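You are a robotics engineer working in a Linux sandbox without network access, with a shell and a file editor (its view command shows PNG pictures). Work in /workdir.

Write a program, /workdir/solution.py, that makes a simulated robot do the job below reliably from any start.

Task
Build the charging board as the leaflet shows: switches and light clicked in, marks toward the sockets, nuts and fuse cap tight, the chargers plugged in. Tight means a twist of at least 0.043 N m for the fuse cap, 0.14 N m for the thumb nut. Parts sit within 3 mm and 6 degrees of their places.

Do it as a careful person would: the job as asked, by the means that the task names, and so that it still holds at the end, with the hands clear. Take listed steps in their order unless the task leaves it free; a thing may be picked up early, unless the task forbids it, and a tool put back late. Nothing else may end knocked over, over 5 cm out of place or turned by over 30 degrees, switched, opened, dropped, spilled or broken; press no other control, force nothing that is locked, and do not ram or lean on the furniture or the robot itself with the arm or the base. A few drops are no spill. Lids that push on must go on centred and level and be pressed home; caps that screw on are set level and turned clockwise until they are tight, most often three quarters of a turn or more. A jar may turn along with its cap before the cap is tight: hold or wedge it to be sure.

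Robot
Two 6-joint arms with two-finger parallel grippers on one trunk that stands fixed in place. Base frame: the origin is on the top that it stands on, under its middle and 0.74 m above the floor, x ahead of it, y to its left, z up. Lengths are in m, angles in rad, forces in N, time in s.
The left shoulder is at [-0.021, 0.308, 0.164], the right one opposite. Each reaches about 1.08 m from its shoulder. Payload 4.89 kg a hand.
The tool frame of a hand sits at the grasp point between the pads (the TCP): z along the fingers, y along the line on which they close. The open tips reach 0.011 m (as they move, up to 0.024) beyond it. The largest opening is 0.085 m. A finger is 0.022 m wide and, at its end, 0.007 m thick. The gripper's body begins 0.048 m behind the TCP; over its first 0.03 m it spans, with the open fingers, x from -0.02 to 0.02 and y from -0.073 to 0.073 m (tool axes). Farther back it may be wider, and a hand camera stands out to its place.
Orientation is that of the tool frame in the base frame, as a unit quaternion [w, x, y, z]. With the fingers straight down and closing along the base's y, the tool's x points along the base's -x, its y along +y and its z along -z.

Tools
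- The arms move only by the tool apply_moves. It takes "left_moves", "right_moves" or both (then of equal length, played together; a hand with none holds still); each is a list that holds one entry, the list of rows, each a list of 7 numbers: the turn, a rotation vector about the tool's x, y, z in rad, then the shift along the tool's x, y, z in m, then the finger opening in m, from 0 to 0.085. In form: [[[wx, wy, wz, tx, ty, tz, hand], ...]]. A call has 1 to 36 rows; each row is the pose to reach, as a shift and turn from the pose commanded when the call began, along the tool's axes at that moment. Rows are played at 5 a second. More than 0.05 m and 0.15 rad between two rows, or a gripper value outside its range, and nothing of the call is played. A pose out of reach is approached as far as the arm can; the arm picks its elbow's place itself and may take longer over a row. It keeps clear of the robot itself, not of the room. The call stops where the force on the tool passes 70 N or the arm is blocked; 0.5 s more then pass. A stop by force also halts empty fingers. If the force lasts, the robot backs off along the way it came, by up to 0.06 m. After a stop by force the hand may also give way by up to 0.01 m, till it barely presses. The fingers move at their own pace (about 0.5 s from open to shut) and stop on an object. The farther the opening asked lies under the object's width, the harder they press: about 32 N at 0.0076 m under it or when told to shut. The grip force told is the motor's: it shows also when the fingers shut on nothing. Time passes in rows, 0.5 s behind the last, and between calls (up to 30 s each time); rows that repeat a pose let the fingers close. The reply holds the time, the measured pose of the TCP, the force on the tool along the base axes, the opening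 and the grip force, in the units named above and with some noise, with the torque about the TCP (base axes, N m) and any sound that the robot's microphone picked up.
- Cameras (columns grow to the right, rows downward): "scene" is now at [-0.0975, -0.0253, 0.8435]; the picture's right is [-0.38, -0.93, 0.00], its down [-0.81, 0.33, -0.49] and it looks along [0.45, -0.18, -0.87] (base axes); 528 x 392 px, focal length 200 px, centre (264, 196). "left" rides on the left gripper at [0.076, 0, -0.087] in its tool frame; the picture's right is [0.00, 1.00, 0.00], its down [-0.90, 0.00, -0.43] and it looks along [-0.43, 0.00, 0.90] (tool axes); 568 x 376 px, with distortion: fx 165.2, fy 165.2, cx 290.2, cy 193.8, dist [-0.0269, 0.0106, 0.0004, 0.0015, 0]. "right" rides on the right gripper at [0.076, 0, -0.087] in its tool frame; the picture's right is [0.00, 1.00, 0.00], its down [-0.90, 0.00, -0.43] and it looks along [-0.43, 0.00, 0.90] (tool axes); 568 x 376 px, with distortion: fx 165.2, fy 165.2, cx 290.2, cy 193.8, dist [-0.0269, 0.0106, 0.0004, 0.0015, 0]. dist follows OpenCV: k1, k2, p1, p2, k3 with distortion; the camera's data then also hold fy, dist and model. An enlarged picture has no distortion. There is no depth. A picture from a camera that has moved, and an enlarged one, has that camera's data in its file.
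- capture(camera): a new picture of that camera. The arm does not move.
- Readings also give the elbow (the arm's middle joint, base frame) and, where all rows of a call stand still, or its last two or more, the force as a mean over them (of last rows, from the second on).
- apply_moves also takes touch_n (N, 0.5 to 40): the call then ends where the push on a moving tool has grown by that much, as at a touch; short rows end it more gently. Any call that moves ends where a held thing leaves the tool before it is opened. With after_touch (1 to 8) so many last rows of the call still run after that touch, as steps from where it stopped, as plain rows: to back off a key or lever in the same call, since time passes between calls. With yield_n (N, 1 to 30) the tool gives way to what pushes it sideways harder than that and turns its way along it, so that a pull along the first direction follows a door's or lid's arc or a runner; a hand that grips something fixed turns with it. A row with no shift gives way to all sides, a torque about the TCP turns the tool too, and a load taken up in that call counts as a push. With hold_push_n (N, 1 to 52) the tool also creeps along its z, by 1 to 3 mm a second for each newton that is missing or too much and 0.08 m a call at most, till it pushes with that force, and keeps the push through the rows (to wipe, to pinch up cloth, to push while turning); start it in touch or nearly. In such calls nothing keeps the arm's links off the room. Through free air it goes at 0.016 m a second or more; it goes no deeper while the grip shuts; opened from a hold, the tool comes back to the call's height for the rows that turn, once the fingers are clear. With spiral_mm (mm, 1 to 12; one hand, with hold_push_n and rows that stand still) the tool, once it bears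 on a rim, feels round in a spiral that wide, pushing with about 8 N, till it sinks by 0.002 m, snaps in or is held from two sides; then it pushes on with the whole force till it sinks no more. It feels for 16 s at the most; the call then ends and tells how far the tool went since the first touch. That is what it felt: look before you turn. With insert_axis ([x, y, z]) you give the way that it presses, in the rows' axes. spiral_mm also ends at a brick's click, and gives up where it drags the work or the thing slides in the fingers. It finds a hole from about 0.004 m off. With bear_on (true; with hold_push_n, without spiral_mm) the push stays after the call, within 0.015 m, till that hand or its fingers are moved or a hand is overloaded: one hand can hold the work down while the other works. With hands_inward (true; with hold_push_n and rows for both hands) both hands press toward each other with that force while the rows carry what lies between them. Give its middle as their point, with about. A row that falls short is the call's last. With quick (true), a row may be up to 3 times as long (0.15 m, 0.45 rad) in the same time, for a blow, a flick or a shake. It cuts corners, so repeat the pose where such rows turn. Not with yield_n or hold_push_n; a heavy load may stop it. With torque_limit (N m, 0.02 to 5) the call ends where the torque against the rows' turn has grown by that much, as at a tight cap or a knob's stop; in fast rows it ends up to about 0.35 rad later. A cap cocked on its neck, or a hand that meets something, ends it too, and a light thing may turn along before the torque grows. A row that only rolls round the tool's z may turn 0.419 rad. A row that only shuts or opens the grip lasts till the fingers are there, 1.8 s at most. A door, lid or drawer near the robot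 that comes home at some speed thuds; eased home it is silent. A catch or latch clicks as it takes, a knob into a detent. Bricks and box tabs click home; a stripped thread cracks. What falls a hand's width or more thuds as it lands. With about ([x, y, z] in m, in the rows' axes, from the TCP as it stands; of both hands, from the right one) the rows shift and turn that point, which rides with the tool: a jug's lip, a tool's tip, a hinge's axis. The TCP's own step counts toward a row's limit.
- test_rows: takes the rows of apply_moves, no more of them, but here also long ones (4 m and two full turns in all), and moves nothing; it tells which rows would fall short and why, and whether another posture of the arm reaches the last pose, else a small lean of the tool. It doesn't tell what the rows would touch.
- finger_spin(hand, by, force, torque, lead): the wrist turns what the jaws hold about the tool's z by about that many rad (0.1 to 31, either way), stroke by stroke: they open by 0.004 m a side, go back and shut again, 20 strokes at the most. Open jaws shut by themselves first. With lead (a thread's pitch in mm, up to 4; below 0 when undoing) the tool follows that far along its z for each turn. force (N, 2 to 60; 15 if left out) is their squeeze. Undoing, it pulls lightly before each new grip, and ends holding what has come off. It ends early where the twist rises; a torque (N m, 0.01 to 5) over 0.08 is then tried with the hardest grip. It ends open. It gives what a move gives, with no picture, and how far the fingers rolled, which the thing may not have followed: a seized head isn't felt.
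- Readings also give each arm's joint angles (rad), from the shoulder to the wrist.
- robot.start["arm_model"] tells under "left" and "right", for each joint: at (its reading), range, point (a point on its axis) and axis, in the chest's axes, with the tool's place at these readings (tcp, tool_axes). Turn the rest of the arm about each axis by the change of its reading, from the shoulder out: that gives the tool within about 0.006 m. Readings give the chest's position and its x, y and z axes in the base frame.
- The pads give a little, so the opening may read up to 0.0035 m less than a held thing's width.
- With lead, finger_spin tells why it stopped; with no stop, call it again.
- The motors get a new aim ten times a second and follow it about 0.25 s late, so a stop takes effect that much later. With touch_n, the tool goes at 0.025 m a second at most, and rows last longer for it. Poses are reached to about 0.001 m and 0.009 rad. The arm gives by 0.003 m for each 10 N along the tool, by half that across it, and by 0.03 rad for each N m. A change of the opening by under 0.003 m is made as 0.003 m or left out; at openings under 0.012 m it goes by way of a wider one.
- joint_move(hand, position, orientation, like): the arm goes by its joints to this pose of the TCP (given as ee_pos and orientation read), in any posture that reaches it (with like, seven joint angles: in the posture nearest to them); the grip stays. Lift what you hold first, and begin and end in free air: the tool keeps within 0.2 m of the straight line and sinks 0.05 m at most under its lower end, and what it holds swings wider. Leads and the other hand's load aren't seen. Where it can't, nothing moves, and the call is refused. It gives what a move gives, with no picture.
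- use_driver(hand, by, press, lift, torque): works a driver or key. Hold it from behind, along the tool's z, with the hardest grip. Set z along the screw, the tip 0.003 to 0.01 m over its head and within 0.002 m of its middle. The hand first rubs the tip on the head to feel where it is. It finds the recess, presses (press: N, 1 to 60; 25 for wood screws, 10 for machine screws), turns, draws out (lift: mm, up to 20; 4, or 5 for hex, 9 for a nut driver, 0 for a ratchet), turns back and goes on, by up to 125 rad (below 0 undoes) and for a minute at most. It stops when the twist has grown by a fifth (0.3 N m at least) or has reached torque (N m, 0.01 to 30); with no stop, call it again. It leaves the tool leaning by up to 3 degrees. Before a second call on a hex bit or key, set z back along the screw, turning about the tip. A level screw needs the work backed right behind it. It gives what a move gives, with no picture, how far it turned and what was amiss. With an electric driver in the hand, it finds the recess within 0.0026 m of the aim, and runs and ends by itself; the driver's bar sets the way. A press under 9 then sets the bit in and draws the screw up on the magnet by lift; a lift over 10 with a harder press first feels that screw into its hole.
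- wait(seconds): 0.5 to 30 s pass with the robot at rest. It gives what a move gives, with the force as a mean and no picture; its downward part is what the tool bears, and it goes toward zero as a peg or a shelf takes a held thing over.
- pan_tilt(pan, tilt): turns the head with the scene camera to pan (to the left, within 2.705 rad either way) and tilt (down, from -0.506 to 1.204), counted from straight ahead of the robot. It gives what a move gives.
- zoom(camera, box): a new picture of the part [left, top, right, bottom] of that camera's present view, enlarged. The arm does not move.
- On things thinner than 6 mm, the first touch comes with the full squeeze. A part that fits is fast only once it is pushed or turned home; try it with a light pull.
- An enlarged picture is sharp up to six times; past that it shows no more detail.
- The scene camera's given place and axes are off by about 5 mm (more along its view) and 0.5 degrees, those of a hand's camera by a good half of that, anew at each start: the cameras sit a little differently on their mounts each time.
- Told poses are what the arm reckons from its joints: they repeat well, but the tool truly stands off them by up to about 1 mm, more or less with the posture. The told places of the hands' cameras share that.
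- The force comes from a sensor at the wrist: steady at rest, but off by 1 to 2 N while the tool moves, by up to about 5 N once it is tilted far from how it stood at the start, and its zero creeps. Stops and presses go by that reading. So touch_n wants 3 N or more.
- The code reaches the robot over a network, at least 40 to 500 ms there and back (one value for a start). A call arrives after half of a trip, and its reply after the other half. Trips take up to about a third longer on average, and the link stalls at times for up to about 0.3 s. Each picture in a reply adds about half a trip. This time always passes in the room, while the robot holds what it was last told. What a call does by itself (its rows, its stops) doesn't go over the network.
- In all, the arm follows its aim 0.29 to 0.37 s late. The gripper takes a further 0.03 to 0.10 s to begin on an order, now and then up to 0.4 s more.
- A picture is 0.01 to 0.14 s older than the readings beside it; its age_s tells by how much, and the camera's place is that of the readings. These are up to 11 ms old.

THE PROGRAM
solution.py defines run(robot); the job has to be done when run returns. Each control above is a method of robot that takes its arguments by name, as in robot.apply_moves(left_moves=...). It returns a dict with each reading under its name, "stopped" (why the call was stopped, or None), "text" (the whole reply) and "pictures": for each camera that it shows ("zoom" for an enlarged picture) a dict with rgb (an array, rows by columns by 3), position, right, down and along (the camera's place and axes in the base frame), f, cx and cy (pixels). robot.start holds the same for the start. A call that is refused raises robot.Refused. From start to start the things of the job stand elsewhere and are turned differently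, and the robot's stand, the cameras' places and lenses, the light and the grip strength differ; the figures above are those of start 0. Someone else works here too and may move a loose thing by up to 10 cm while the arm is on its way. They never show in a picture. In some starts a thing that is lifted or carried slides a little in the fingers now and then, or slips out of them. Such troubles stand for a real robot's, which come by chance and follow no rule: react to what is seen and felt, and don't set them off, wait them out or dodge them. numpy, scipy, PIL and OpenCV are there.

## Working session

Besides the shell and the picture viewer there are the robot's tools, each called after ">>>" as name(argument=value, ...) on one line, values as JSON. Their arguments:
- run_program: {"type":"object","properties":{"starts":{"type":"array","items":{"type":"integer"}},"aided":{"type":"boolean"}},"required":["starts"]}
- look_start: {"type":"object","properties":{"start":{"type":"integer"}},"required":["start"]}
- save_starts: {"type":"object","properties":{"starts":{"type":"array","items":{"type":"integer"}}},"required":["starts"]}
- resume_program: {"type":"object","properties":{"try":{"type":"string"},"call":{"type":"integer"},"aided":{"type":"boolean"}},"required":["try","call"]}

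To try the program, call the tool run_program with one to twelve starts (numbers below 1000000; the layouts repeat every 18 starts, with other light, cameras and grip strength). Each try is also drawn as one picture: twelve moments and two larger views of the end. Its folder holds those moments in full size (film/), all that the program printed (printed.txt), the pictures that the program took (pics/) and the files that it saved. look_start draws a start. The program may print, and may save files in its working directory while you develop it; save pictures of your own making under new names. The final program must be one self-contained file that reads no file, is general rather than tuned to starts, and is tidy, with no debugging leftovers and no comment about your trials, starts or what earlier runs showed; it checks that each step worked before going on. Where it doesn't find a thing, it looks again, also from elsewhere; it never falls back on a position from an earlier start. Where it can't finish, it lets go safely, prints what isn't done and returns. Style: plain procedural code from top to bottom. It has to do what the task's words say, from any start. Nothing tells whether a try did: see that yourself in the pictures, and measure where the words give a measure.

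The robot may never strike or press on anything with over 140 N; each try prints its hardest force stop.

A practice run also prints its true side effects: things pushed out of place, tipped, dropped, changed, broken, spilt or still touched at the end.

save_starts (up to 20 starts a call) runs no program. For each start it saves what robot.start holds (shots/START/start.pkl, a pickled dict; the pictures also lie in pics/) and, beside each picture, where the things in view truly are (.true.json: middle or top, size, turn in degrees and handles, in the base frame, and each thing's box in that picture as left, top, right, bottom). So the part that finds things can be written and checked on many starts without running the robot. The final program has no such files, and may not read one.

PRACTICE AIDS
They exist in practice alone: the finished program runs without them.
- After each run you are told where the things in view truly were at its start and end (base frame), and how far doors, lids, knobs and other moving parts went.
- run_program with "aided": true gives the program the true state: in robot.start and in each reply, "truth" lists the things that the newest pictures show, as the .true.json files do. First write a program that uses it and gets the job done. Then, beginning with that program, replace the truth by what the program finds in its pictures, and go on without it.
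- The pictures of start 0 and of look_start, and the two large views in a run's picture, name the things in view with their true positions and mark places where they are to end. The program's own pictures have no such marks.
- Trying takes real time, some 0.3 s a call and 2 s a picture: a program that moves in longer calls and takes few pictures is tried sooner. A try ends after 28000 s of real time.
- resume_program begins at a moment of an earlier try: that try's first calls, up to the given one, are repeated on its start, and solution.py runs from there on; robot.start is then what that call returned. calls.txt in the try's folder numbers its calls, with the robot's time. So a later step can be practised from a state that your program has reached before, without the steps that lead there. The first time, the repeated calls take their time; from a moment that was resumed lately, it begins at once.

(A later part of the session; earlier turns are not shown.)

```bash
cd /workdir && cp -r src tmp/src_bak1 && sed -i "s#'src/#'#" tmp/ed2.py && python tmp/ed2.py; cat src/10_poses.py src/20_models.py src/40_arm.py
```

```text
"""Build the charging board of the leaflet: sockets, switches, light, cover, nuts, fuse, cap and chargers.

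Things are found by matching small solid models to the pictures. A part that lies wrongly, or where
no upright grip reaches it, is first set down upright on a free spot (a charger in the wooden rack).
It is then taken from above, lined up with its place in the hand's own picture, and pushed or
screwed home. Poses are 4 x 4 matrices in the base frame.
"""
import re
from itertools import product

import cv2
import numpy as np
from scipy.sparse.csgraph import dijkstra
from scipy.spatial import ConvexHull
from scipy.spatial.transform import Rotation

PI = np.pi
EX, EY, EZ = np.eye(3)
MM = 0.001


# ---------------------------------------------------------------- poses

def turn(vector):
    """Rotation matrix of a rotation vector."""
    return cv2.Rodrigues(np.asarray(vector, float))[0]


def turn_vector(matrix):
    return Rotation.from_matrix(matrix[:3, :3]).as_rotvec()


def pose(place=(0, 0, 0), rotation=None):
    T = np.eye(4)
    T[:3, 3] = place
    if rotation is not None:
        T[:3, :3] = rotation
    return T


def shift(x, y, z):
    return pose((x, y, z))


def spin(axis, angle):
    return pose(rotation=turn(axis * angle))


def inverse(T):
    return pose(-T[:3, :3].T @ T[:3, 3], T[:3, :3].T)


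def carry(T, points):
    return np.asarray(points) @ T[:3, :3].T + T[:3, 3]


def nudged(T, change):
    """T shifted by change[:3] and turned about its own origin by change[3:], in the outer axes."""
    return pose(T[:3, 3] + change[:3], turn(change[3:]) @ T[:3, :3])


def apart(A, B):
    """Distance and angle between two poses."""
    cosine = (np.trace(A[:3, :3].T @ B[:3, :3]) - 1) / 2
    return np.linalg.norm(A[:3, 3] - B[:3, 3]), np.arccos(np.clip(cosine, -1, 1))


# ---------------------------------------------------------------- shapes of the things (mm)

# Colours, and how dark and how light each may look beside the table (natural logarithm).
GREY, WHITE, BLACK, GLOSS, SHADE, WINDOW, BRASS, DULL, RED, ORANGE, BROWN, WALL, WOOD, GROOVE, STEEL = range(15)
PALETTE = np.array([(85, 90, 93), (184, 185, 182), (29, 29, 30), (40, 40, 41), (93, 92, 83), (57, 59, 62), (127, 97, 47), (51, 39, 17),
                    (147, 42, 37), (161, 89, 32), (90, 59, 42), (52, 32, 21), (137, 108, 71), (74, 57, 38), (127, 127, 121)], np.float32)
DARKEST = np.array([-0.08, 0.5, -2.5, -2.5, -0.5, -0.7, -1.2, -1.5, -0.6, -0.4, -0.6, -1.5, -0.6, -1.0, -0.2], np.float32)
LIGHTEST = np.array([0.06, 0.95, -0.5, 0.15, 0.35, 0.0, 0.45, -0.3, -0.1, 0.15, -0.1, -0.3, 0.35, -0.1, 0.9], np.float32)
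FILM = 0.02
FEET, BASE_TOP, COVER_TOP, RACK_TOP, STAND_TOP = 0.002, 0.036, 0.008, 0.03, 0.013
COLUMNS = (-60, 0, 60, 120)
STUDS = ((-159, 4), (159, -4))
HOLDER = (-115, 33)


def block(x, y, width, depth, z0, z1, corner=0.0, edge=0.0):
    """Corner points of a box, with its upright edges (corner) or all its edges (edge) rounded."""
    radius = max(corner, edge)
    arc = np.linspace(0, PI / 2, 5 if radius > 1.5 else 3 if radius else 1)
    points = []
    for lean in arc if edge else [0.0]:
        r = radius - edge * (1 - np.cos(lean))
        inset = edge * (1 - np.sin(lean))
        for sx, sy, z in ((sx, sy, z) for sx in (-1, 1) for sy in (-1, 1) for z in (z0 + inset, z1 - inset)):
            points += [(x + sx * (width / 2 - radius + r * np.cos(a)), y + sy * (depth / 2 - radius + r * np.sin(a)), z)
                       for a in arc]
    return np.array(points) * MM


def drum(x, y, *rings):
    """Points of an upright body of revolution; each ring is (diameter, height)."""
    angles = np.arange(24) * PI / 12
    return np.array([(x + d / 2 * np.cos(a), y + d / 2 * np.sin(a), z) for d, z in rings for a in angles]) * MM


def patch(x, y, width, depth, z):
    return block(x, y, width, depth, z, z + FILM)


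def spot(x, y, diameter, z):
    return drum(x, y, (diameter, z), (diameter, z + FILM))


def slanted(points):
    """Tips what lies above a switch's frame to the slope of its rocker."""
    return points - np.outer((points[:, 2] > 31 * MM) * points[:, 1] * 0.097, EZ)


def shape(solids, spacing=1.5):
    """A model made of convex solids (points, colour): their faces, and samples along their edges."""
    model = {"planes": [], "colours": [], "points": [], "bounds": [], "boxes": []}
    samples = []
    for points, colour in solids:
        hull = ConvexHull(points)
        normals = hull.equations[:, :3]
        middle, half = (points.max(0) + points.min(0)) / 2, np.ptp(points, axis=0) / 2
        model["planes"].append(hull.equations[np.unique(hull.equations.round(5), axis=0, return_index=True)[1]])
        model["colours"].append(colour)
        model["points"].append(points[hull.vertices])
        model["bounds"].append((middle, np.linalg.norm(points - middle, axis=1).max()))
        if half.min() > 0.8 * MM and colour != WINDOW:
            circular = np.linalg.norm((points - middle)[:, :2], axis=1).max() < 1.01 * half[:2].min()
            model["boxes"].append((pose(middle), half, half[0] if circular else 0.0))
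        for i, neighbours in enumerate(hull.neighbors):
            for k, j in enumerate(neighbours):
                bend = normals[i] @ normals[j]
                if j < i or bend > 0.9999:
                    continue
                a, b = points[np.delete(hull.simplices[i], k)]
                length = np.linalg.norm(b - a)
                count = int(length / (spacing * MM) + 0.7)
                samples += [(*(a + (b - a) * (n + 0.5) / count), *((b - a) / length), *normals[i], *normals[j], bend < 0.75)
                            for n in range(count)]
    model["edges"] = np.array(samples)
    model["hull"] = np.vstack(model["points"])[ConvexHull(np.vstack(model["points"])).vertices]
    model["middle"] = (model["hull"].max(0) + model["hull"].min(0)) / 2
    model["radius"] = np.linalg.norm(model["hull"] - model["middle"], axis=1).max()
    return model


def openings(socket, extra, z0, z1):
    """The pockets of the base, or the windows of the cover."""
    holes = [block(x, 33, socket, socket, z0, z1) for x in COLUMNS]
    holes += [block(x, -37, 22 + extra, 38 + extra, z0, z1) for x in COLUMNS]
    return holes + [block(-112, -37, 34 + extra, 38 + extra, z0, z1), drum(-157, -45, (13.9 + extra, z0), (13.9 + extra, z1))]


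def switch_shape(width, rocker, mark):
    return shape([(block(0, 0, width, 38, 0, 18, edge=0.8), BLACK), (block(0, 0, width, 38, 18, 30, edge=0.8), WHITE),
                  (slanted(block(0, 0, width - 4.3, 29.8, 29, 32.6)), rocker),
                  (slanted(block(0, 9.7, 10.1, 5.6, 32.6, 32.7)), mark)], 1.0)


def charger_shape(colour, sheen):
    """A charger; the sheen on its rounded edges makes it look that much smaller."""
    pins = [block(0, 11.1, 3.8, 7.8, -22.2, 0), block(11.1, -11.1, 6, 3.8, -17.4, 0), block(-11.1, -11.1, 6, 3.8, -17.4, 0)]
    port = [(patch(0, -7.5, 13.6, 6.6, 34), STEEL), (patch(0, -7.5, 11.6, 4.6, 34 + FILM), BLACK)]
    return shape([(block(0, 0, 42 - sheen, 44 - sheen, sheen / 2, 34 - sheen / 2, edge=4), colour)] + port + [(pin, BRASS) for pin in pins], 1.0)


def leaflet_shape():
    lean = spin(EX, np.arctan2(262, 147))
    model = shape([(carry(lean, block(0, 150, 424, 300, -1, 0)), WHITE)], 5.0)
    model["boxes"] = [(lean @ shift(0, 0.15, -0.01), np.array([0.217, 0.157, 0.015]), 0.0),
                      (shift(0, 0.17, 0.13), np.array([0.217, 0.035, 0.13]), 0.0)]
    return model


MODELS = {
    "base": shape([(block(0, 0, 350, 136, 2, 36, corner=6), WHITE), (drum(*HOLDER, (15.9, 36), (15.9, 49)), BLACK)]
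                  + [(drum(x, y, (5.9, 36), (5.9, 53), (4, 54)), BRASS) for x, y in STUDS]
                  + [(hole, SHADE) for hole in openings(50.8, 0.8, 36, 36 + FILM)], 2.0),
    "cover": shape([(block(0, 0, 350, 136, 0, 8, corner=6), BROWN), (block(23.5, -4.5, 221, 12, 8, 21), BROWN),
                    (patch(23.5, -4.5, 220.7, 11.3, 21), WHITE)] + [(spot(x, y, 7.6, 8), BLACK) for x, y in STUDS]
                   + [(hole, WINDOW) for hole in openings(45.2, 1.2, 0, 8 + FILM) + [drum(*HOLDER, (17.4, 0), (17.4, 8 + FILM))]], 2.0),
    "leaflet": leaflet_shape(),
    "rack": shape([(block(0, y, 260, 10, 0, 30, edge=0.8), WOOD) for y in (-23, 23)]
                  + [(block(0, y, 259, 2 * FILM, 4.5, 29.4), GROOVE) for y in (-18, 18)] + [(block(0, 0, 260, 36, 0, 4.5), GROOVE)], 2.0),
    "stand": shape([(block(0, 0, 40, 40, 0, 13, corner=1.2), WOOD)], 1.0),
    "socket": shape([(block(0, 0, 50, 50, 0, 18, corner=3), BLACK), (block(0, 0, 44.1, 44.1, 18, 30, corner=2.5), WHITE),
                     (patch(0, 11.1, 4.7, 8.7, 30), BLACK), (patch(11.1, -11.1, 7, 4.7, 30), BLACK),
                     (patch(-11.1, -11.1, 7, 4.7, 30), BLACK)], 1.0),
    "main switch": switch_shape(34, RED, WHITE),
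    "small switch": switch_shape(22, WHITE, RED),
    "pilot light": shape([(drum(0, 0, (11.7, 0), (13.6, 1), (13.6, 23.8)), BLACK),
                          (drum(0, 0, (13.8, 23.8), (13.8, 31.8), (7.7, 34.9)), ORANGE)], 1.0),
    "thumb nut": shape([(drum(0, 0, (16, 0), (16, 6.5)), DULL), (drum(0, 0, (22, 6.5), (22, 17)), DULL),
                        (spot(0, 0, 21.9, 17), BRASS), (spot(0, 0, 7.7, 17 + FILM), DULL)], 1.0),
    "fuse": shape([(drum(0, 0, (5.5, 0), (5.5, 25)), STEEL)], 0.7),
    "fuse cap": shape([(drum(0, 0, (24, 0), (24, 16.8), (20, 19)), BLACK)], 1.0),
    "white charger": charger_shape(WHITE, 0),
    "black charger": charger_shape(BLACK, 0.8),
}
COUNTS = {"base": 1, "cover": 1, "leaflet": 1, "rack": 1, "stand": 1, "socket": 4, "main switch": 1, "small switch": 4,
          "pilot light": 1, "thumb nut": 2, "fuse": 1, "fuse cap": 1, "white charger": 2, "black charger": 2}
LARGE = ("leaflet", "cover", "base", "rack")
ROUND = ("pilot light", "thumb nut", "fuse", "fuse cap")
CHARGERS = ("white charger", "black charger")
FURNITURE = LARGE + ("stand",)
LYING = CHARGERS + ("small switch", "pilot light")

state = {}


# ---------------------------------------------------------------- the arms and what they must keep clear of
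# A posture is (heading, reach, height, pitch, bend, roll): the first joint, the TCP's place in the arm's plane,
# the wrist's pitch in that plane, and the last two joints. The left arm is the mirror image of the right one.

HANDS = ("left", "right")
MIRROR = {"left": np.array([1.0, -1, 1]), "right": np.ones(3)}
FOOT = np.array([0.06, -0.42, 0.0])
SHOULDER = FOOT + 0.164 * EZ
UPPER, FORE, OFFSET, WRIST, TOOL = 0.425, 0.392, 0.134, 0.1, 0.2421
WIDEST = 0.085
PACE = np.array([2.4, 4.5, 4.5, 1.4, 1.4, 1.4])
MAST = [(shift(0, 0, 0.02), np.array([0.051, 0.051, 0.02]), 0.051),
        (shift(0, 0, 0.06), np.array([0.045, 0.035, 0.03]), 0.02),
        (shift(-0.028, 0, 0.097), np.array([0.096, 0.026, 0.011]), 0.0),
        (shift(-0.087, 0, 0.45) @ spin(EY, -0.204), np.array([0.02, 0.02, 0.36]), 0.02),
        (shift(-0.14, 0, 0.85), np.array([0.1, 0.1, 0.08]), 0.1)]
MAST += [(pose(FOOT * MIRROR[hand] + 0.02 * EZ), np.array([0.077, 0.077, 0.02]), 0.077) for hand in HANDS]


def other(hand):
    return HANDS[hand == "left"]


def tip_reach(opening):
    """How far the finger tips stand beyond the TCP."""
    return np.sqrt(0.0575 ** 2 - (opening / 2 - 0.0055) ** 2) - 0.033


def postures(hand, tools):
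    """The postures that give these tool poses."""
    tools = np.reshape(tools, (-1, 4, 4))
    place, x, z = (tools[:, :3, k] * MIRROR[hand] for k in (3, 0, 2))
    wrist = place - TOOL * z - FOOT
    spread = np.maximum(np.hypot(wrist[:, 0], wrist[:, 1]), OFFSET)
    heading = (np.arctan2(wrist[:, 1], wrist[:, 0]) - np.arcsin(OFFSET / spread) + PI) % (2 * PI) - PI
    out = np.stack([np.cos(heading), np.sin(heading), 0 * heading], axis=1)
    pitch = np.arctan2(-np.sum(z * out, axis=1), -z[:, 2])
    bend = np.arccos(np.clip(np.sum(z * np.cross(EZ, out), axis=1), -1, 1))
    zero = np.outer(np.sin(pitch), EZ) - np.cos(pitch)[:, None] * out
    roll = np.arctan2(np.sum(x * np.cross(z, zero), axis=1), np.sum(x * zero, axis=1))
    return np.stack([heading, np.sum((place - FOOT) * out, axis=1), place[:, 2], pitch, bend, roll], axis=1)


def arm(hand, postures_):
    """For each posture: the tool's pose, the links as capsules (start, end, radius), and whether the joints allow it."""
    heading, reach, height, pitch, bend, roll = np.reshape(postures_, (-1, 6)).T[:, :, None]
    out = np.cos(heading) * EX + np.sin(heading) * EY
    side = np.cross(EZ, out)
    ahead = np.cos(pitch) * out - np.sin(pitch) * EZ
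    z = np.cos(bend) * side - np.sin(bend) * (np.sin(pitch) * out + np.cos(pitch) * EZ)
    x = -np.cos(roll) * ahead - np.sin(roll) * np.cross(z, ahead)
    place = FOOT + reach * out + (OFFSET + TOOL * np.cos(bend)) * side + height * EZ
    wrist = place - TOOL * z
    knee = wrist - WRIST * ahead - OFFSET * side
    far, high = np.sum((knee - SHOULDER) * out, axis=1, keepdims=True), (knee - SHOULDER)[:, 2:]
    fold = np.arccos(np.clip((far ** 2 + high ** 2 - UPPER ** 2 - FORE ** 2) / (2 * UPPER * FORE), -1, 1))
    lift = np.arctan2(far, high) - np.arctan2(FORE * np.sin(fold), UPPER + FORE * np.cos(fold))
    elbow = SHOULDER + UPPER * (np.sin(lift) * out + np.cos(lift) * EZ)
    joints = np.hstack([heading, lift, fold, lift + fold - pitch, bend, roll, far + WRIST * np.cos(pitch)])
    allowed = np.all((joints > (-2.92, -1.6, 0.25, -1.1, 0.35, -3.02, 0.07)) & (joints < (2.92, 1.9, 2.8, 4.7, 2.8, 3.02, 2)), axis=1)
    links = [(FOOT + 0 * out, SHOULDER + 0.02 * EZ + 0 * out, 0.064),
             (SHOULDER + 0.04 * side, SHOULDER + 0.158 * side, 0.062),
             (SHOULDER + 0.138 * side, elbow + 0.138 * side, 0.052),
             (elbow + 0.02 * side, elbow + 0.15 * side, 0.062),
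             (elbow + 0.007 * side, knee + 0.007 * side, 0.042),
             (knee - 0.013 * side, knee + 0.127 * side, 0.042),
             (wrist - 0.11 * ahead, wrist + 0.01 * ahead, 0.042),
             (wrist - 0.02 * z, wrist + 0.1 * z, 0.042)]
    mirror = MIRROR[hand]
    x, z = x * mirror, z * mirror
    tools = np.tile(np.eye(4), (len(x), 1, 1))
    tools[:, :3] = np.stack([x, np.cross(z, x), z, place * mirror], axis=2)
    return tools, [(a * mirror, b * mirror, radius) for a, b, radius in links], allowed


def effort(a, b):
    """About how many seconds an arm needs between postures."""
    return np.linalg.norm((a - b) * PACE, axis=-1)


def hand_balls(opening):
    """The gripper as balls (x, y, z, radius) in the tool frame."""
    tip, y = tip_reach(opening), opening / 2
    lever = np.array([0.057 + 0.1 * opening, -0.062 - 0.29 * opening])
    knuckle = np.array([y + 0.025, tip - 0.048])
    finger = [(x, y + 0.0035, tip - z, 0.0035) for x in (-0.0075, -0.0025, 0.0025, 0.0075) for z in (0.0035, 0.009, 0.016, 0.024, 0.032)]
    finger += [(x, y + d, tip, 0.0) for x in (-0.011, 0.011) for d in (0, 0.007)]
    finger += [(x, y + 0.009, tip - z, 0.004) for x in (-0.004, 0.004) for z in (0.01, 0.018, 0.027)]
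    finger += [(x, y + 0.01, tip - 0.044, 0.009) for x in (-0.009, 0.009)]
    finger += [(x, 0.5 * y + 0.011, 0.5 * tip - 0.061, 0.009) for x in (-0.012, 0.012)]
    finger += [(x, *(knuckle + (lever - knuckle) * k), 0.0085) for x in (-0.007, 0.007) for k in (0, 0.33, 0.67, 1)]
    finger += [(0, 0.012, -0.067, 0.02), (0, 0.024, -0.085, 0.021)]
    body = [(0, 0, -0.122, 0.041), (0.026, 0, -0.108, 0.013), (0.082, 0, -0.098, 0.021), (0.055, 0, -0.112, 0.012),
            (-0.041, 0, -0.095, 0.022), (-0.041, 0, -0.112, 0.022)]
    return np.vstack([finger, np.array(finger) * (1, -1, 1, 1), body])


def load_balls(kind, grip):
    """A held thing as balls in the tool frame; grip is its pose in that frame."""
    balls = []
    for frame, half, _ in MODELS[kind]["boxes"]:
        radius = min(half.min(), 0.004)
        step = 0.02 if kind in LARGE else 0.014
        axes = [np.linspace(radius - h, h - radius, int(2 * (h - radius) / step) + 2) for h in half]
        points = np.unique(np.stack(np.meshgrid(*axes), axis=-1).reshape(-1, 3), axis=0)
        balls += [(*point, radius) for point in carry(grip @ frame, points)]
    return np.array(balls)


def boxes_of(things):
    """Boxes (frame, half size, corner radius) round these things."""
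    return [(thing["T"] @ frame, half, corner) for thing in things for frame, half, corner in MODELS[thing["kind"]]["boxes"]]


def all_but(*skipped):
    return [thing for thing in state["things"] if not any(thing is o for o in skipped)]


def box_gaps(balls, boxes, within=0.04):
    """For each set of balls (set, ball, 4), its least gap to the boxes, up to within."""
    gaps = np.full(len(balls), within)
    if not len(boxes) or not len(balls):
        return gaps
    frames, halves = np.array([box[0] for box in boxes]), np.array([box[1] for box in boxes])
    extents = np.einsum("nij,nj->ni", np.abs(frames[:, :3, :3]), halves) + within
    lows, highs = frames[:, :3, 3] - extents, frames[:, :3, 3] + extents
    low, high = balls[..., :3] - balls[..., 3:], balls[..., :3] + balls[..., 3:]
    near = np.all((low.min(1)[:, None] < highs) & (high.max(1)[:, None] > lows), axis=2)
    for k in np.flatnonzero(near.any(0)):
        sets = np.flatnonzero(near[:, k])
        i, j = np.nonzero(low[sets, :, 2] < highs[k, 2])
        chosen, corner = balls[sets[i], j], boxes[k][2]
        q = np.abs((chosen[:, :3] - frames[k, :3, 3]) @ frames[k, :3, :3]) - halves[k] + (corner, corner, 0)
        flat = np.hypot(np.maximum(q[:, 0], 0), np.maximum(q[:, 1], 0)) + np.minimum(q[:, :2].max(1), 0) - corner
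        gap = np.hypot(np.maximum(flat, 0), np.maximum(q[:, 2], 0)) + np.minimum(np.maximum(flat, q[:, 2]), 0)
        np.minimum.at(gaps, sets[i], gap - chosen[:, 3])
    return gaps


def capsule_gaps(balls, capsules):
    """For each set of balls, its least gap to the capsules (one for all sets, or one for each)."""
    gaps = np.full(max([len(balls)] + [len(a) for a, _, _ in capsules]), np.inf)
    for a, b, radius in capsules:
        axis, offset = (b - a)[:, None], balls[..., :3] - a[:, None]
        along = np.clip(np.sum(offset * axis, axis=2) / np.sum(axis * axis, axis=2), 0, 1)
        gaps = np.minimum(gaps, (np.linalg.norm(offset - along[..., None] * axis, axis=2) - balls[..., 3]).min(1) - radius)
    return gaps


def placed(tools, balls):
    """Balls of the tool frame, for each tool pose."""
    points = np.einsum("nij,kj->nki", tools[:, :3, :3], balls[:, :3]) + tools[:, None, :3, 3]
    return np.concatenate([points, np.broadcast_to(balls[None, :, 3:], (*points.shape[:2], 1))], axis=2)


def link_balls(links):
    balls = []
    for a, b, radius in links:
        for k in np.linspace(0, 1, int(np.linalg.norm(b[0] - a[0]) / (0.7 * radius)) + 2):
            balls.append(np.hstack([a + (b - a) * k, np.full((len(a), 1), radius)]))
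    return np.stack(balls, axis=1)


def whole_arm(hand, postures_):
    """An arm with its empty hand, as capsules."""
    tools, links, _ = arm(hand, postures_)
    ends = [((0, 0, -0.1), (0, 0, -0.03), 0.045), ((0, -0.05, -0.06), (0, 0.05, -0.06), 0.045),
            ((0, -0.04, -0.005), (0, 0.04, -0.005), 0.03), ((-0.04, 0, -0.1), (0.08, 0, -0.1), 0.028)]
    return links + [(tools[:, :3] @ (*a, 1), tools[:, :3] @ (*b, 1), radius) for a, b, radius in ends]


def guarded(links):
    """An arm's capsules as wide as the robot reckons them when a hand comes near; it takes the foot for a ball."""
    middle, more = links[0][0] + 0.054 * EZ, (0.018, 0.012, 0.036) + (0.021,) * 9
    return [(middle, middle + MM * EZ, 0.1)] + [(a, b, radius + extra) for (a, b, radius), extra in zip(links, more)]


def slack(hand, postures_, balls, boxes, beside, margin, wary=0.006):
    """By how much each posture keeps more than the needed room; below zero it is not to be taken.

    The balls of the hand and its load keep margin from the table and the boxes, and wary from the robot.
    The links keep a fixed room from all that, from the wall and the mast, and from the capsules beside.
    Postures that the robot has turned down are shunned.
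    """
    postures_ = np.reshape(postures_, (-1, 6))
    result = np.full(len(postures_), -1.0)
    allowed = np.flatnonzero(arm(hand, postures_)[2])
    for first in range(0, len(allowed), 300):
        chosen = allowed[first:first + 300]
        tools, links, _ = arm(hand, postures_[chosen])
        fingers, upper, lower = placed(tools, balls), link_balls(links[1:4]), link_balls(links[4:])
        limbs = np.concatenate([upper, lower], axis=1)
        gaps = [box_gaps(fingers, boxes) - margin, (fingers[..., 2] - fingers[..., 3]).min(1) - margin,
                box_gaps(fingers, state["room"]) - 0.02, box_gaps(fingers, MAST) - 0.007 - wary,
                (capsule_gaps(fingers, guarded(links[:3]) + guarded(beside)) - wary) / 4, capsule_gaps(fingers, links[4:6]) - 0.02,
                box_gaps(limbs, boxes) - max(margin, 0.012), (limbs[..., 2] - limbs[..., 3]).min(1) - 0.012,
                box_gaps(limbs, state["room"]) - 0.02, box_gaps(lower, MAST) - 0.018, box_gaps(upper, MAST, 0.09) - 0.046,
                capsule_gaps(limbs, beside) - 0.025,
                capsule_gaps(lower, links[:2]) - 0.034, capsule_gaps(link_balls(links[6:]), links[2:3]) - 0.036]
        gaps += [0.1 * (effort(postures_[chosen], barred) - 0.12) for barred in state["barred"][hand]]
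        result[chosen] = np.min(gaps, axis=0)
    return result
```

```bash
cd /workdir && cat src/45_motion.py
```

```text
# ---------------------------------------------------------------- moving

CRUISE = 0.072
ROOM = 0.012


def note_reply(reply):
    """Keep the newest readings, and move what the hands hold along with them."""
    state["reply"] = {**state["reply"], "stopped": None, **reply}
    for hand in HANDS:
        if hand + "_ee_pos" in reply:
            w, x, y, z = reply[hand + "_orientation"]
            note_tool(hand, pose(reply[hand + "_ee_pos"], Rotation.from_quat([x, y, z, w]).as_matrix()))
    return state["reply"]


def note_tool(hand, T):
    state["tool"][hand] = T
    if hand in state["held"]:
        state["held"][hand]["T"] = T @ state["held"][hand]["grip"]


def call(control, **arguments):
    return note_reply(getattr(state["robot"], control)(**arguments))


def tool(hand):
    return state["tool"][hand]


def posture(hand):
    return postures(hand, tool(hand))[0]


def gap(hand):
    """The measured opening of the fingers."""
    return float(np.clip(state["reply"][hand + "_opening"], 0, WIDEST))


def raised(T, height):
    return shift(0, 0, height) @ T


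def line(A, B, step=0.02, swing=0.1):
    """Poses on the straight way from A to B."""
    change = np.concatenate([B[:3, 3] - A[:3, 3], turn_vector(B @ inverse(A))])
    count = int(max(np.linalg.norm(change[:3]) / step, np.linalg.norm(change[3:]) / swing)) + 1
    return [nudged(A, change * (k + 1) / count) for k in range(count)]


def rows_to(hand, tools, swing):
    """Rows for as many of these poses as one call can take, with at most swing between them; turns run on past a half turn."""
    rows = [np.zeros(7)]
    for step in inverse(tool(hand)) @ np.array(tools[:36]):
        short = turn_vector(step)
        long = short * (1 - 2 * PI / max(np.linalg.norm(short), 1e-9))
        nearer = min((short, long), key=lambda vector: np.linalg.norm(vector - rows[-1][:3]))
        if len(rows) > 1 and np.linalg.norm(nearer - rows[-1][:3]) > swing:
            break
        rows.append(np.array([*nearer, *step[:3, 3], state["opening"][hand]]))
    return np.array(rows[1:])


def play(hand, tools, opening=None, **options):
    """Lead the tool through these poses; gives why it was stopped, or None."""
    if opening is not None:
        state["opening"][hand] = float(np.clip(opening, 0, WIDEST))
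    stopped = None
    while len(tools) and not stopped:
        tools = line(tool(hand), tools[0], 0.047, 0.14) + tools[1:]
        rows = rows_to(hand, tools, 0.148)
        stopped = call("apply_moves", **{hand + "_moves": [rows.tolist()]}, **options)["stopped"]
        if not options and apart(tool(hand), tools[len(rows) - 1])[0] > 0.015:
            stopped = stopped or "it fell short"
        tools = tools[len(rows):]
    return stopped


def accepted(hand, way, end=()):
    """Ask the robot whether it can lead the tool along a way and its end, and bar a posture that it turns down."""
    tools = way[::-len(way) // 26][::-1] + list(end)[::-max(len(end), 1) // 10][::-1]
    found = re.search(r"\(row (\d+)", call("test_rows", **{hand + "_moves": [rows_to(hand, tools, 0.8).tolist()]})["text"])
    if found:
        state["barred"][hand].append(postures(hand, tools[int(found[1]) - 1])[0])
    return not found


def set_fingers(hand, opening):
    """Open or shut the fingers where they stand."""
    play(hand, [tool(hand)], opening)


def stump(hand):
    """The part of an arm that cannot get out of the way, as capsules."""
    return arm(hand, np.zeros(6))[1][:1]


def transit_slack(hand, postures_, balls, boxes, beside):
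    """Like slack, for postures on the way: these keep more room, and the hand stays above loose things."""
    tools = arm(hand, postures_)[0]
    lowest = (tools[:, 2, :3] @ balls[:, :3].T + tools[:, 2, 3:] - balls[:, 3]).min(1)
    return np.minimum(slack(hand, postures_, balls, boxes, beside, ROOM), (lowest - state["cruise"]) / 4)


def between(a, b, step=0.05):
    """Postures on the straight way from a to b."""
    count = int(np.abs((b - a) * PACE).max() / step) + 1
    return a + (b - a) * np.arange(1, count + 1)[:, None] / count


def find_way(start, goal, room, spreads):
    """The corners of a short way between two postures on which room(postures) is not negative, or None.

    Near its ends the way may be as cramped as they are. Detours are sought as far out as spreads says,
    and with the arm drawn in.
    """
    def free(a, b):
        way = between(a, b)
        needed = np.min([min(room_, 0) * np.clip(1.5 - np.abs((way - end) * PACE).max(1) / 0.4, 0, 1.05)
                         for end, room_ in zip((start, goal), ends)], axis=0)
        return all(np.all(room(way[::-stride]) >= needed[::-stride]) for stride in (6, 1))

    ends = room(np.array([start, goal]))
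    if ends[1] < -0.009:
        return None
    if free(start, goal):
        return [start, goal]
    random = np.random.default_rng(0)
    for spread in spreads:
        nodes = start + (goal - start) * np.clip(random.uniform(-0.3, 1.3, (400, 1)) + random.normal(0, 0.3 * spread, (400, 6)), 0, 1)
        nodes += random.normal(size=(400, 6)) * spread * (0.3, 0.15, 0, 0.3, 0.3, 0.5) * random.uniform(size=(400, 1))
        nodes[::2, (1, 3, 4)] = random.normal((0.27, 0, PI / 2), (0.05, 0.2, 0.3), (200, 3))
        nodes[:, 2] += random.uniform(0, 0.15 + 0.15 * spread, 400)
        nodes = np.vstack([start, goal, nodes[room(nodes) > 0.005][:100]])
        costs = effort(nodes[:, None], nodes) + 0.2
        checked = set()
        for _ in range(250):
            lengths, before = dijkstra(costs, indices=0, return_predecessors=True)
            if np.isinf(lengths[1]):
                break
            way = [1]
            while way[0]:
                way.insert(0, before[way[0]])
            for leg in zip(way, way[1:]):
                if leg not in checked and not free(*nodes[list(leg)]):
                    costs[leg] = costs[leg[::-1]] = np.inf
                    break
                checked.add(leg)
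            else:
                return list(nodes[way])
    return None


def way_rows(hand, corners):
    """Tool poses along a way, as far apart as rows may be, with a rest at each corner."""
    rows = []
    for a, b in zip(corners, corners[1:]):
        tools = arm(hand, np.vstack([a, between(a, b, 0.02)]))[0]
        steps = [max(np.array(apart(A, B)) / (0.044, 0.13)) for A, B in zip(tools, tools[1:])]
        covered = np.concatenate([[0], np.cumsum(steps)])
        shares = np.interp(np.linspace(0, covered[-1], int(covered[-1]) + 2)[1:], covered, np.linspace(0, 1, len(covered)))
        leg = list(arm(hand, a + (b - a) * shares[:, None])[0])
        rows += leg + leg[-1:]
    return rows


def rise(hand, low, room):
    """The lowest pose straight above low from which the hand can travel."""
    tops = [raised(low, height) for height in np.arange(0, 0.25, 0.01)]
    gaps = room(postures(hand, tops))
    return tops[np.argmax(np.minimum(gaps, 0.0005))]


def perches(hand):
    """Postures in which an idle arm can wait, the nearest first."""
    now = posture(hand)
    grid = np.array([(heading, reach, height, 0, PI / 2, np.clip(now[5], -2.8, 2.8)) for heading in np.arange(-2.8, 1.21, 0.2)
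                     for reach in (0.25, 0.4, 0.55, 0.7) for height in (0.35, 0.5)])
    grid = grid[slack(hand, grid, hand_balls(WIDEST), boxes_of(state["things"]), whole_arm(other(hand), posture(other(hand))), 0.03) > 0]
    return grid[np.argsort(effort(grid, now))]


def make_room(hand, tools):
    """Move this arm, if need be, out of the way of the other one, which is to pass through these poses."""
    swept = link_balls(whole_arm(other(hand), postures(other(hand), tools))).reshape(1, -1, 4)
    if capsule_gaps(swept, whole_arm(hand, posture(hand))[1:])[0] > 0.035:
        return True
    choices = perches(hand)
    gaps = capsule_gaps(swept, whole_arm(hand, choices)[1:])
    order = np.argsort(effort(choices, posture(hand)) + 80 * np.maximum(0.1 - gaps, 0))
    return perch(hand, choices[order[gaps[order] > 0.025]])


def back_off(hand):
    """Draw an arm away from the other one's side."""
    choices = perches(hand)
    away = arm(hand, choices)[0][:, 1, 3] * -MIRROR[hand][1]
    perch(hand, choices[np.argsort(effort(choices, posture(hand)) + 30 * np.maximum(0.35 - away, 0))])


def route(hand, goal, beside, spreads=(0.3, 1.0, 2.0)):
    """Tool poses from here straight up and across, to the lowest pose over goal that is fit for travel; or None."""
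    load = state["held"].get(hand)
    balls = np.vstack([hand_balls(gap(hand)), load_balls(load["kind"], load["grip"])]) if load else hand_balls(max(gap(hand), state["opening"][hand]))
    boxes = boxes_of(all_but(load))

    def room(postures_):
        return transit_slack(hand, postures_, balls, boxes, beside)

    here = tool(hand)
    first, last = rise(hand, here, room), rise(hand, goal, room)
    corners = find_way(*postures(hand, [first, last]), room, spreads)
    if corners is None:
        return None
    up = line(here, first) + [first] if apart(here, first)[0] > 0.002 else []
    return up + way_rows(hand, corners)


def follow(hand, tools, opening=None):
    stopped = play(hand, tools, opening)
    distance, angle = apart(tool(hand), tools[-1])
    if stopped or distance > 0.01 or angle > 0.06:
        raise RuntimeError(f"the {hand} arm did not arrive: {stopped or 'it fell short'}")


def perch(hand, goals):
    """Move an idle arm to one of the first of these postures, round the other arm as it stands; tells whether there was a way."""
    beside = whole_arm(other(hand), posture(other(hand)))
    for spreads, count in (((), 2), ((0.5,), 2), ((), 15), ((1.0, 2.0), 2)):
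        for goal in arm(hand, goals[:count])[0]:
            tools = route(hand, goal, beside, spreads)
            if tools and accepted(hand, tools):
                follow(hand, tools)
                return True
    return False


def get_over(hand, goal, least=0.0):
    """Bring the tool over goal, at least so high; the other arm makes room for that, and for the way down.

    Tells whether there was a way; if not, the goal is barred.
    """
    for _ in range(4):
        tools = route(hand, raised(goal, least), stump(other(hand)))
        down = line(tools[-1], goal, 0.015) if tools else []
        if not tools or any(effort(postures(hand, down), barred).min() < 0.05 for barred in state["barred"][hand]):
            break
        if not make_room(other(hand), tools + down):
            back_off(hand)
        elif accepted(hand, tools, down):
            state["busy"] = hand
            follow(hand, tools)
            return True
    state["barred"][hand].append(postures(hand, goal)[0])
    return False


def travel(hand, goal):
    if not get_over(hand, goal):
        raise RuntimeError(f"the {hand} arm finds no way")


def descent(hand, goal):
    """Poses that go level till over goal, and then down to it."""
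    over = raised(goal, max(tool(hand)[2, 3] - goal[2, 3], 0))
    return line(tool(hand), over) + line(over, goal) + [goal]


def lower(hand, goal, touch=5.0):
    """Go gently down to goal or to a touch; gives how far above it the tool ended."""
    play(hand, descent(hand, goal), touch_n=touch)
    return tool(hand)[2, 3] - goal[2, 3]


def lift(hand, height):
    follow(hand, line(tool(hand), raised(tool(hand), height)))
```

```bash
cd /workdir && cat src/50_vision.py
```

```text
# ---------------------------------------------------------------- pictures

POLE = [(np.array([a]), np.array([b]), radius) for a, b, radius in (
    ((0, 0, 0.01), (0, 0, 0.04), 0.056), ((-0.105, 0, 0.097), (0.045, 0, 0.097), 0.033), ((-0.015, 0, 0.1), (-0.14, 0, 0.7), 0.025))]


def told_view(raw):
    """The camera's pose as the robot tells it."""
    axes = np.stack([raw["right"], raw["down"], raw["along"]], axis=1)
    return pose(raw["position"], Rotation.from_matrix(axes).as_matrix())


def view(picture):
    """The camera's true pose, as far as it is known."""
    return picture["told"] @ state["mount"][picture["camera"]]


def project(picture, points):
    """Pixel places of points."""
    v = carry(inverse(view(picture)), points)
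    return v[..., :2] / np.maximum(v[..., 2:], 1e-3) * picture["f"] + picture["centre"]


def unproject(picture, pixels, height=0.0):
    """The points at that height that these pixels show."""
    T = view(picture)
    flat = (np.asarray(pixels) - picture["centre"]) / picture["f"]
    rays = flat @ T[:3, :2].T + T[:3, 2]
    return T[:3, 3] + rays * (height - T[2, 3]) / np.minimum(rays[..., 2:], -0.02)


def robot_depth(picture):
    """For each pixel, how far off it shows the robot itself; far where it does not."""
    balls = [link_balls(POLE)[0]] + [np.column_stack([drum(60, y, (120, 18)), np.full(24, 0.024)]) for y in (-420, 420)]
    for hand in HANDS:
        balls += [link_balls(arm(hand, posture(hand))[1])[0] + (0, 0, 0, 0.012),
                  placed(tool(hand)[None], hand_balls(gap(hand)))[0] + (0, 0, 0, 0.0007 if hand == picture["camera"] else 0.012)]
    balls = np.vstack(balls)
    v = carry(inverse(view(picture)), balls[:, :3])
    reach = np.linalg.norm(v, axis=1)
    depth = np.full(picture["rgb"].shape[:2], 9, np.float32)
    for k in np.argsort(-reach):
        if v[k, 2] > balls[k, 3] + 0.002:
            axis = v[k] / reach[k]
            across = np.cross(axis, EY) / np.linalg.norm(np.cross(axis, EY))
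            ring = drum(0, 0, (2000 * balls[k, 3] * reach[k] / np.sqrt(reach[k] ** 2 - balls[k, 3] ** 2), 0))
            rim = carry(view(picture), v[k] + ring[:, :2] @ [across, np.cross(axis, across)])
            cv2.fillConvexPoly(depth, np.clip(project(picture, rim), -9999, 9999).round().astype(np.int32), float(reach[k]))
    return depth


def prepare(camera, raw):
    """A camera's picture with what the matching needs."""
    picture = {"camera": camera, "told": told_view(raw), "rgb": raw["rgb"], "f": raw["f"],
               "centre": np.array([raw["cx"], raw["cy"]]) - 0.5,
               "root": cv2.GaussianBlur(np.sqrt(raw["rgb"].astype(np.float32)), (0, 0), 0.9)}
    picture["robot"] = robot_depth(picture)
    return picture


def take(hand, points):
    """A picture from a hand's camera, enlarged to show these points."""
    raw = state["robot"].start["pictures"][hand]
    size = np.array(raw["rgb"].shape[1::-1])
    v = carry(inverse(tool(hand) @ state["eye"][hand]), points)
    flat = np.clip(v[:, :2] / np.maximum(v[:, 2:], 0.01), -2, 2)
    pixels = flat * (1 + raw["dist"][0] * np.minimum(np.sum(flat ** 2, axis=1, keepdims=True), 1)) * raw["f"] + (raw["cx"], raw["cy"])
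    pixels = np.clip(pixels, 0, size)
    half = size / 2 * np.clip(np.max((np.ptp(pixels, axis=0) + 8) / size), 1 / 6, 0.9)
    middle = np.clip((pixels.min(0) + pixels.max(0)) / 2, half, size - half)
    box = np.concatenate([middle - half, middle + half]).round().astype(int).tolist()
    raw = call("zoom", camera=hand, box=box)["pictures"]["zoom"]
    note_tool(hand, told_view(raw) @ inverse(state["eye"][hand]))
    return prepare(hand, raw)


def middle_of(thing):
    return carry(thing["T"], MODELS[thing["kind"]]["middle"])


def outline(thing, margin=0.0):
    """Points round a thing."""
    points = carry(thing["T"], MODELS[thing["kind"]]["hull"])
    return (points[:, None] + margin * np.array([EX, -EX, EY, -EY])).reshape(-1, 3) if margin else points


def meet(thing, eye, ways):
    """For rays from eye along these ways: how far off each first meets the thing, and the colour there."""
    model, local, rays = MODELS[thing["kind"]], carry(inverse(thing["T"]), eye), ways @ thing["T"][:3, :3]
    distances, colours = np.full(len(ways), np.inf), np.full(len(ways), GREY)
    for planes, colour, (middle, radius) in zip(model["planes"], model["colours"], model["bounds"]):
        near = np.flatnonzero((middle - local) @ (middle - local) - (rays @ (middle - local)) ** 2 < radius ** 2)
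        if not len(near):
            continue
        heights = planes[:, :3] @ local + planes[:, 3]
        closing = -(planes[:, :3] / np.where(np.abs(heights) < 1e-9, 1e-9, heights)[:, None]) @ rays[near].T
        enter, leave = closing[heights > 0].min(0, initial=1e9), closing[heights <= 0].max(0, initial=1e-9)
        hit = (enter > leave) & (enter * np.minimum(distances[near], 1e6) > 1)
        near = near[hit]
        distances[near], colours[near] = 1 / enter[hit], colour
        if colour == BLACK and hit.any():
            faces = planes[heights > 0][closing[heights > 0][:, hit].argmin(0), :3]
            colours[near[faces @ thing["T"][2, :3] > 0.95]] = GLOSS
        if colour == WINDOW:
            through = local[2] + rays[near, 2] / leave[hit] < FILM * MM
            distances[near], colours[near] = np.where(through, 1e3, 1 / leave[hit]), np.where(through, WINDOW, WALL)
    return distances, colours


def cast(things, eye, targets):
    """For rays from eye through targets: where each first meets a thing, as a share of the way, and the colour there."""
    nearest, colours = np.full(len(targets), np.inf), np.full(len(targets), GREY)
    reach = np.linalg.norm(targets - eye, axis=1)
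    ways = (targets - eye) / reach[:, None]
    for thing in things:
        towards = middle_of(thing) - eye
        aimed = np.flatnonzero(towards @ towards - np.maximum(ways @ towards, 0) ** 2 < MODELS[thing["kind"]]["radius"] ** 2)
        if len(aimed):
            distances, seen = meet(thing, eye, ways[aimed])
            first = distances < nearest[aimed]
            nearest[aimed[first]], colours[aimed[first]] = distances[first], seen[first]
    return nearest / reach, colours


# ---------------------------------------------------------------- fitting things to the edges in pictures

def parts_on(thing):
    return [part for part in state["things"] if part.get("on") is thing]


def visible_edges(picture, thing, others, most=600):
    """The edge samples in view of a thing and of what is fitted to it.

    Gives points and tangents in the thing's frame, and the colour step that is due across each.
    """
    pieces = []
    for part in [thing] + parts_on(thing):
        points, tangents, step = own_edges(picture, part, others, most if part is thing or part["kind"] in LARGE else most // 6)
        frame = inverse(thing["T"]) @ part["T"]
        pieces.append((carry(frame, points), tangents @ frame[:3, :3].T, step))
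    return [np.vstack(piece) for piece in zip(*pieces)]


def own_edges(picture, thing, others, most):
    eye, T = view(picture)[:3, 3], thing["T"]
    edges = MODELS[thing["kind"]]["edges"]
    front = [np.sum((edges[:, :3] - carry(inverse(T), eye)) * edges[:, k:k + 3], axis=1) < 0 for k in (6, 9)]
    edges = edges[(front[0] != front[1]) | (front[0] & (edges[:, 12] > 0))]
    pixels = project(picture, carry(T, edges[:, :3])).round().astype(int)
    inside = np.all((pixels > 4) & (pixels < np.array(picture["rgb"].shape[1::-1]) - 5), axis=1)
    edges, pixels = edges[inside], pixels[inside]
    edges = edges[picture["robot"][pixels[:, 1], pixels[:, 0]] > np.linalg.norm(carry(T, edges[:, :3]) - eye, axis=1)]
    edges = edges[np.linspace(0, len(edges) - 1, min(most, len(edges))).astype(int)]
    points = carry(T, edges[:, :3])
    across = np.cross(points - eye, edges[:, 3:6] @ T[:3, :3].T)
    reach, lengths = np.linalg.norm(points - eye, axis=1), np.linalg.norm(across, axis=1)
    across *= (np.maximum(0.4 * MM, 0.8 * reach / picture["f"]) / np.maximum(lengths, 1e-9))[:, None]
    others = [o for o in others if o is not thing]
    depth, colours = (a.reshape(3, -1) for a in cast([thing] + others, eye, np.vstack([points, points + across, points - across])))
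    beside = cast(others, eye, np.vstack([points + 3 * across, points - 3 * across]))[0].reshape(2, -1).min(0)
    keep = ((1 - depth[0]) * reach < 0.6 * MM) & ((1 - beside) * reach < 4 * MM) & (lengths > 0.25 * reach)
    step = np.sqrt(PALETTE[colours[1]]) - np.sqrt(PALETTE[colours[2]])
    return edges[keep, :3], edges[keep, 3:6], step[keep]


def find_edges(picture, T, edges, reach):
    """For each edge sample: its normal in the picture, the offset along it to the best edge within reach pixels, and its strength."""
    points, tangents, step = edges
    pixels = project(picture, carry(T, points))
    along = project(picture, carry(T, points + 1e-4 * tangents)) - pixels
    normals = along[:, ::-1] * (-1, 1) / np.maximum(np.linalg.norm(along, axis=1, keepdims=True), 1e-9)
    offsets = np.arange(-reach - 1, reach + 1.01, 0.5)
    spots = (pixels + offsets[:, None, None] * normals).astype(np.float32)
    profile = cv2.remap(picture["root"], spots[..., 0], spots[..., 1], cv2.INTER_LINEAR, borderMode=cv2.BORDER_REPLICATE)
    change, size = profile[2:] - profile[:-2], np.linalg.norm(step, axis=1)
    signed, plain = np.sum(change * step, axis=2) / np.maximum(size, 1e-6), np.linalg.norm(change, axis=2)
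    strength = np.where(size > 1.5, np.maximum(signed, 0.3 * plain), 0.6 * plain)
    peak = (strength[1:-1] >= strength[:-2]) & (strength[1:-1] > strength[2:])
    merit = np.sqrt(strength[1:-1]) * peak * np.exp(-(offsets[2:-2, None] / reach) ** 2)
    best, n = merit.argmax(0) + 1, np.arange(len(pixels))
    a, b, c = strength[best - 1, n], strength[best, n], strength[best + 1, n]
    fine = np.clip(0.25 * (a - c) / np.minimum(a - 2 * b + c, -1e-9), -0.25, 0.25)
    return normals, offsets[best + 1] + fine, b * (merit.max(0) > 0)


def edge_terms(picture, thing, edges, reach):
    """The offsets to the picture's edges, their weights, and how they answer to a shift and turn of the thing."""
    normals, offsets, strength = find_edges(picture, thing["T"], edges, reach)
    T, points = view(picture), carry(thing["T"], edges[0])
    v = carry(inverse(T), points)
    slope = np.column_stack([normals, -np.sum(normals * v[:, :2], axis=1) / v[:, 2]]) * picture["f"] / v[:, 2:] @ T[:3, :3].T
    weights = np.minimum(strength / 0.35, 1) * (strength > 0.06) / (1 + (offsets / (0.25 * reach)) ** 2) ** 2 / 4
    of_thing = np.hstack([slope, np.cross(points - thing["T"][:3, 3], slope)])
    of_camera = -np.hstack([slope @ T[:3, :3], np.cross(points - T[:3, 3], slope) @ T[:3, :3]])
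    return offsets, weights, of_thing, of_camera


def flat(slide=0.01, swing=0.2):
    """The freedom of a thing that rests on a level top: each row is a likely shift and turn."""
    return np.diag([slide, slide, 0, 0, 0, swing])[[0, 1, 5]]


def fit(pictures, loose, error, others, mount=0.0):
    """Move things, given as (thing, freedom), till their edges lie on those of the pictures.

    They may be off by error to begin with. With mount, the pictures' camera is set right too.
    """
    bounds = np.cumsum([6 + 3 * len(pictures)] + [len(freedom) for _, freedom in loose])
    total = np.zeros(bounds[-1])
    play_of_mount, wobble = mount * np.array([1, 1, 1, 2, 2, 2]), 0.1 * mount
    for turn_ in range(9):
        normal, pull = np.eye(len(total)), -total
        if turn_ % 3 == 0:
            edges = [[visible_edges(picture, thing, others) for thing, _ in loose] for picture in pictures]
        for i, picture in enumerate(pictures):
            for k, (thing, freedom) in enumerate(loose):
                if len(edges[i][k][0]) < 6:
                    continue
                scale = picture["f"] / np.linalg.norm(thing["T"][:3, 3] - view(picture)[:3, 3])
                reach = np.ceil(np.clip(1.5 * error * scale * 0.65 ** turn_, 2, 40))
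                offsets, weights, of_thing, of_camera = edge_terms(picture, thing, edges[i][k], reach)
                terms = np.hstack([of_camera * play_of_mount, of_camera[:, :3] * wobble, of_thing @ freedom.T])
                which = np.r_[:6, 6 + 3 * i:9 + 3 * i, bounds[k]:bounds[k + 1]]
                normal[np.ix_(which, which)] += terms.T @ (terms * weights[:, None])
                pull[which] += terms.T @ (weights * offsets)
        change = np.linalg.solve(normal, pull)
        total += change
        poses = [nudged(thing["T"], change[bounds[k]:bounds[k + 1]] @ freedom) for k, (thing, freedom) in enumerate(loose)]
        for (thing, _), T in zip(loose, poses):
            place(thing, T)
        if mount:
            camera = pictures[0]["camera"]
            state["mount"][camera] = state["mount"][camera] @ nudged(np.eye(4), change[:6] * play_of_mount)
            for i, picture in enumerate(pictures):
                picture["told"] = picture["told"] @ pose(change[6 + 3 * i:9 + 3 * i] * wobble)


def scan(picture, thing, freedom, step, others):
    """Of all poses within the freedom of a thing, about step apart, the one whose edges the picture shows best."""
    points, tangents, due = visible_edges(picture, thing, others, 400)
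    clear = np.linalg.norm(due, axis=1) > 2.5
    if clear.sum() < 12:
        return thing["T"]
    across = np.cross(points - carry(inverse(thing["T"]), view(picture)[:3, 3]), tangents)
    across *= 0.7 * step / np.linalg.norm(across, axis=1, keepdims=True)
    sides = np.stack([points + across, points - across])[:, clear] @ thing["T"][:3, :3].T
    counts = (np.linalg.norm(freedom * np.repeat([1, MODELS[thing["kind"]]["radius"]], 3), axis=1) / step).astype(int)
    changes = np.stack(np.meshgrid(*(np.arange(-n, n + 1) / max(n, 1) for n in counts)), axis=-1).reshape(-1, len(counts)) @ freedom
    scores = []
    for batch in np.array_split(changes, len(changes) // 1000 + 1):
        turns, places = Rotation.from_rotvec(batch[:, 3:]).as_matrix(), thing["T"][:3, 3] + batch[:, None, :3]
        a, b = (pixels_at(picture["root"], project(picture, side @ turns.transpose(0, 2, 1) + places)) for side in sides)
        scores += list(np.clip(np.sum((a - b) * due[clear], axis=2) / np.sum(due[clear] ** 2, axis=1), -0.1, 0.3).mean(1))
    return nudged(thing["T"], changes[np.argmax(scores)])


def in_view(picture, thing):
    """The share of a thing that the picture shows."""
    points = outline(thing)
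    depth = pixels_at(picture["robot"], project(picture, points)[None])[0]
    return np.mean(depth > np.linalg.norm(points - view(picture)[:3, 3], axis=1))


def support(picture, thing, others):
    """The share of a thing's clear edges that the picture bears out; zero if too few are in view."""
    edges = visible_edges(picture, thing, others)
    clear = np.linalg.norm(edges[2], axis=1) > 2.5
    if clear.sum() < 12:
        return 0.0
    scale = picture["f"] / np.linalg.norm(thing["T"][:3, 3] - view(picture)[:3, 3])
    allowed = max(1.0, max(0.6 * MM, 0.007 * MODELS[thing["kind"]]["radius"]) * scale)
    _, offsets, strength = find_edges(picture, thing["T"], [part[clear] for part in edges], np.ceil(2 * allowed))
    return np.mean((np.abs(offsets) < allowed) & (strength > 0.2))


def place(thing, T):
    """Give a thing a new pose; what is fitted to it goes along."""
    for part in parts_on(thing):
        place(part, T @ inverse(thing["T"]) @ part["T"])
    thing["T"] = T
    for hand, held in state["held"].items():
        if held is thing:
            thing["grip"] = inverse(tool(hand)) @ T
```

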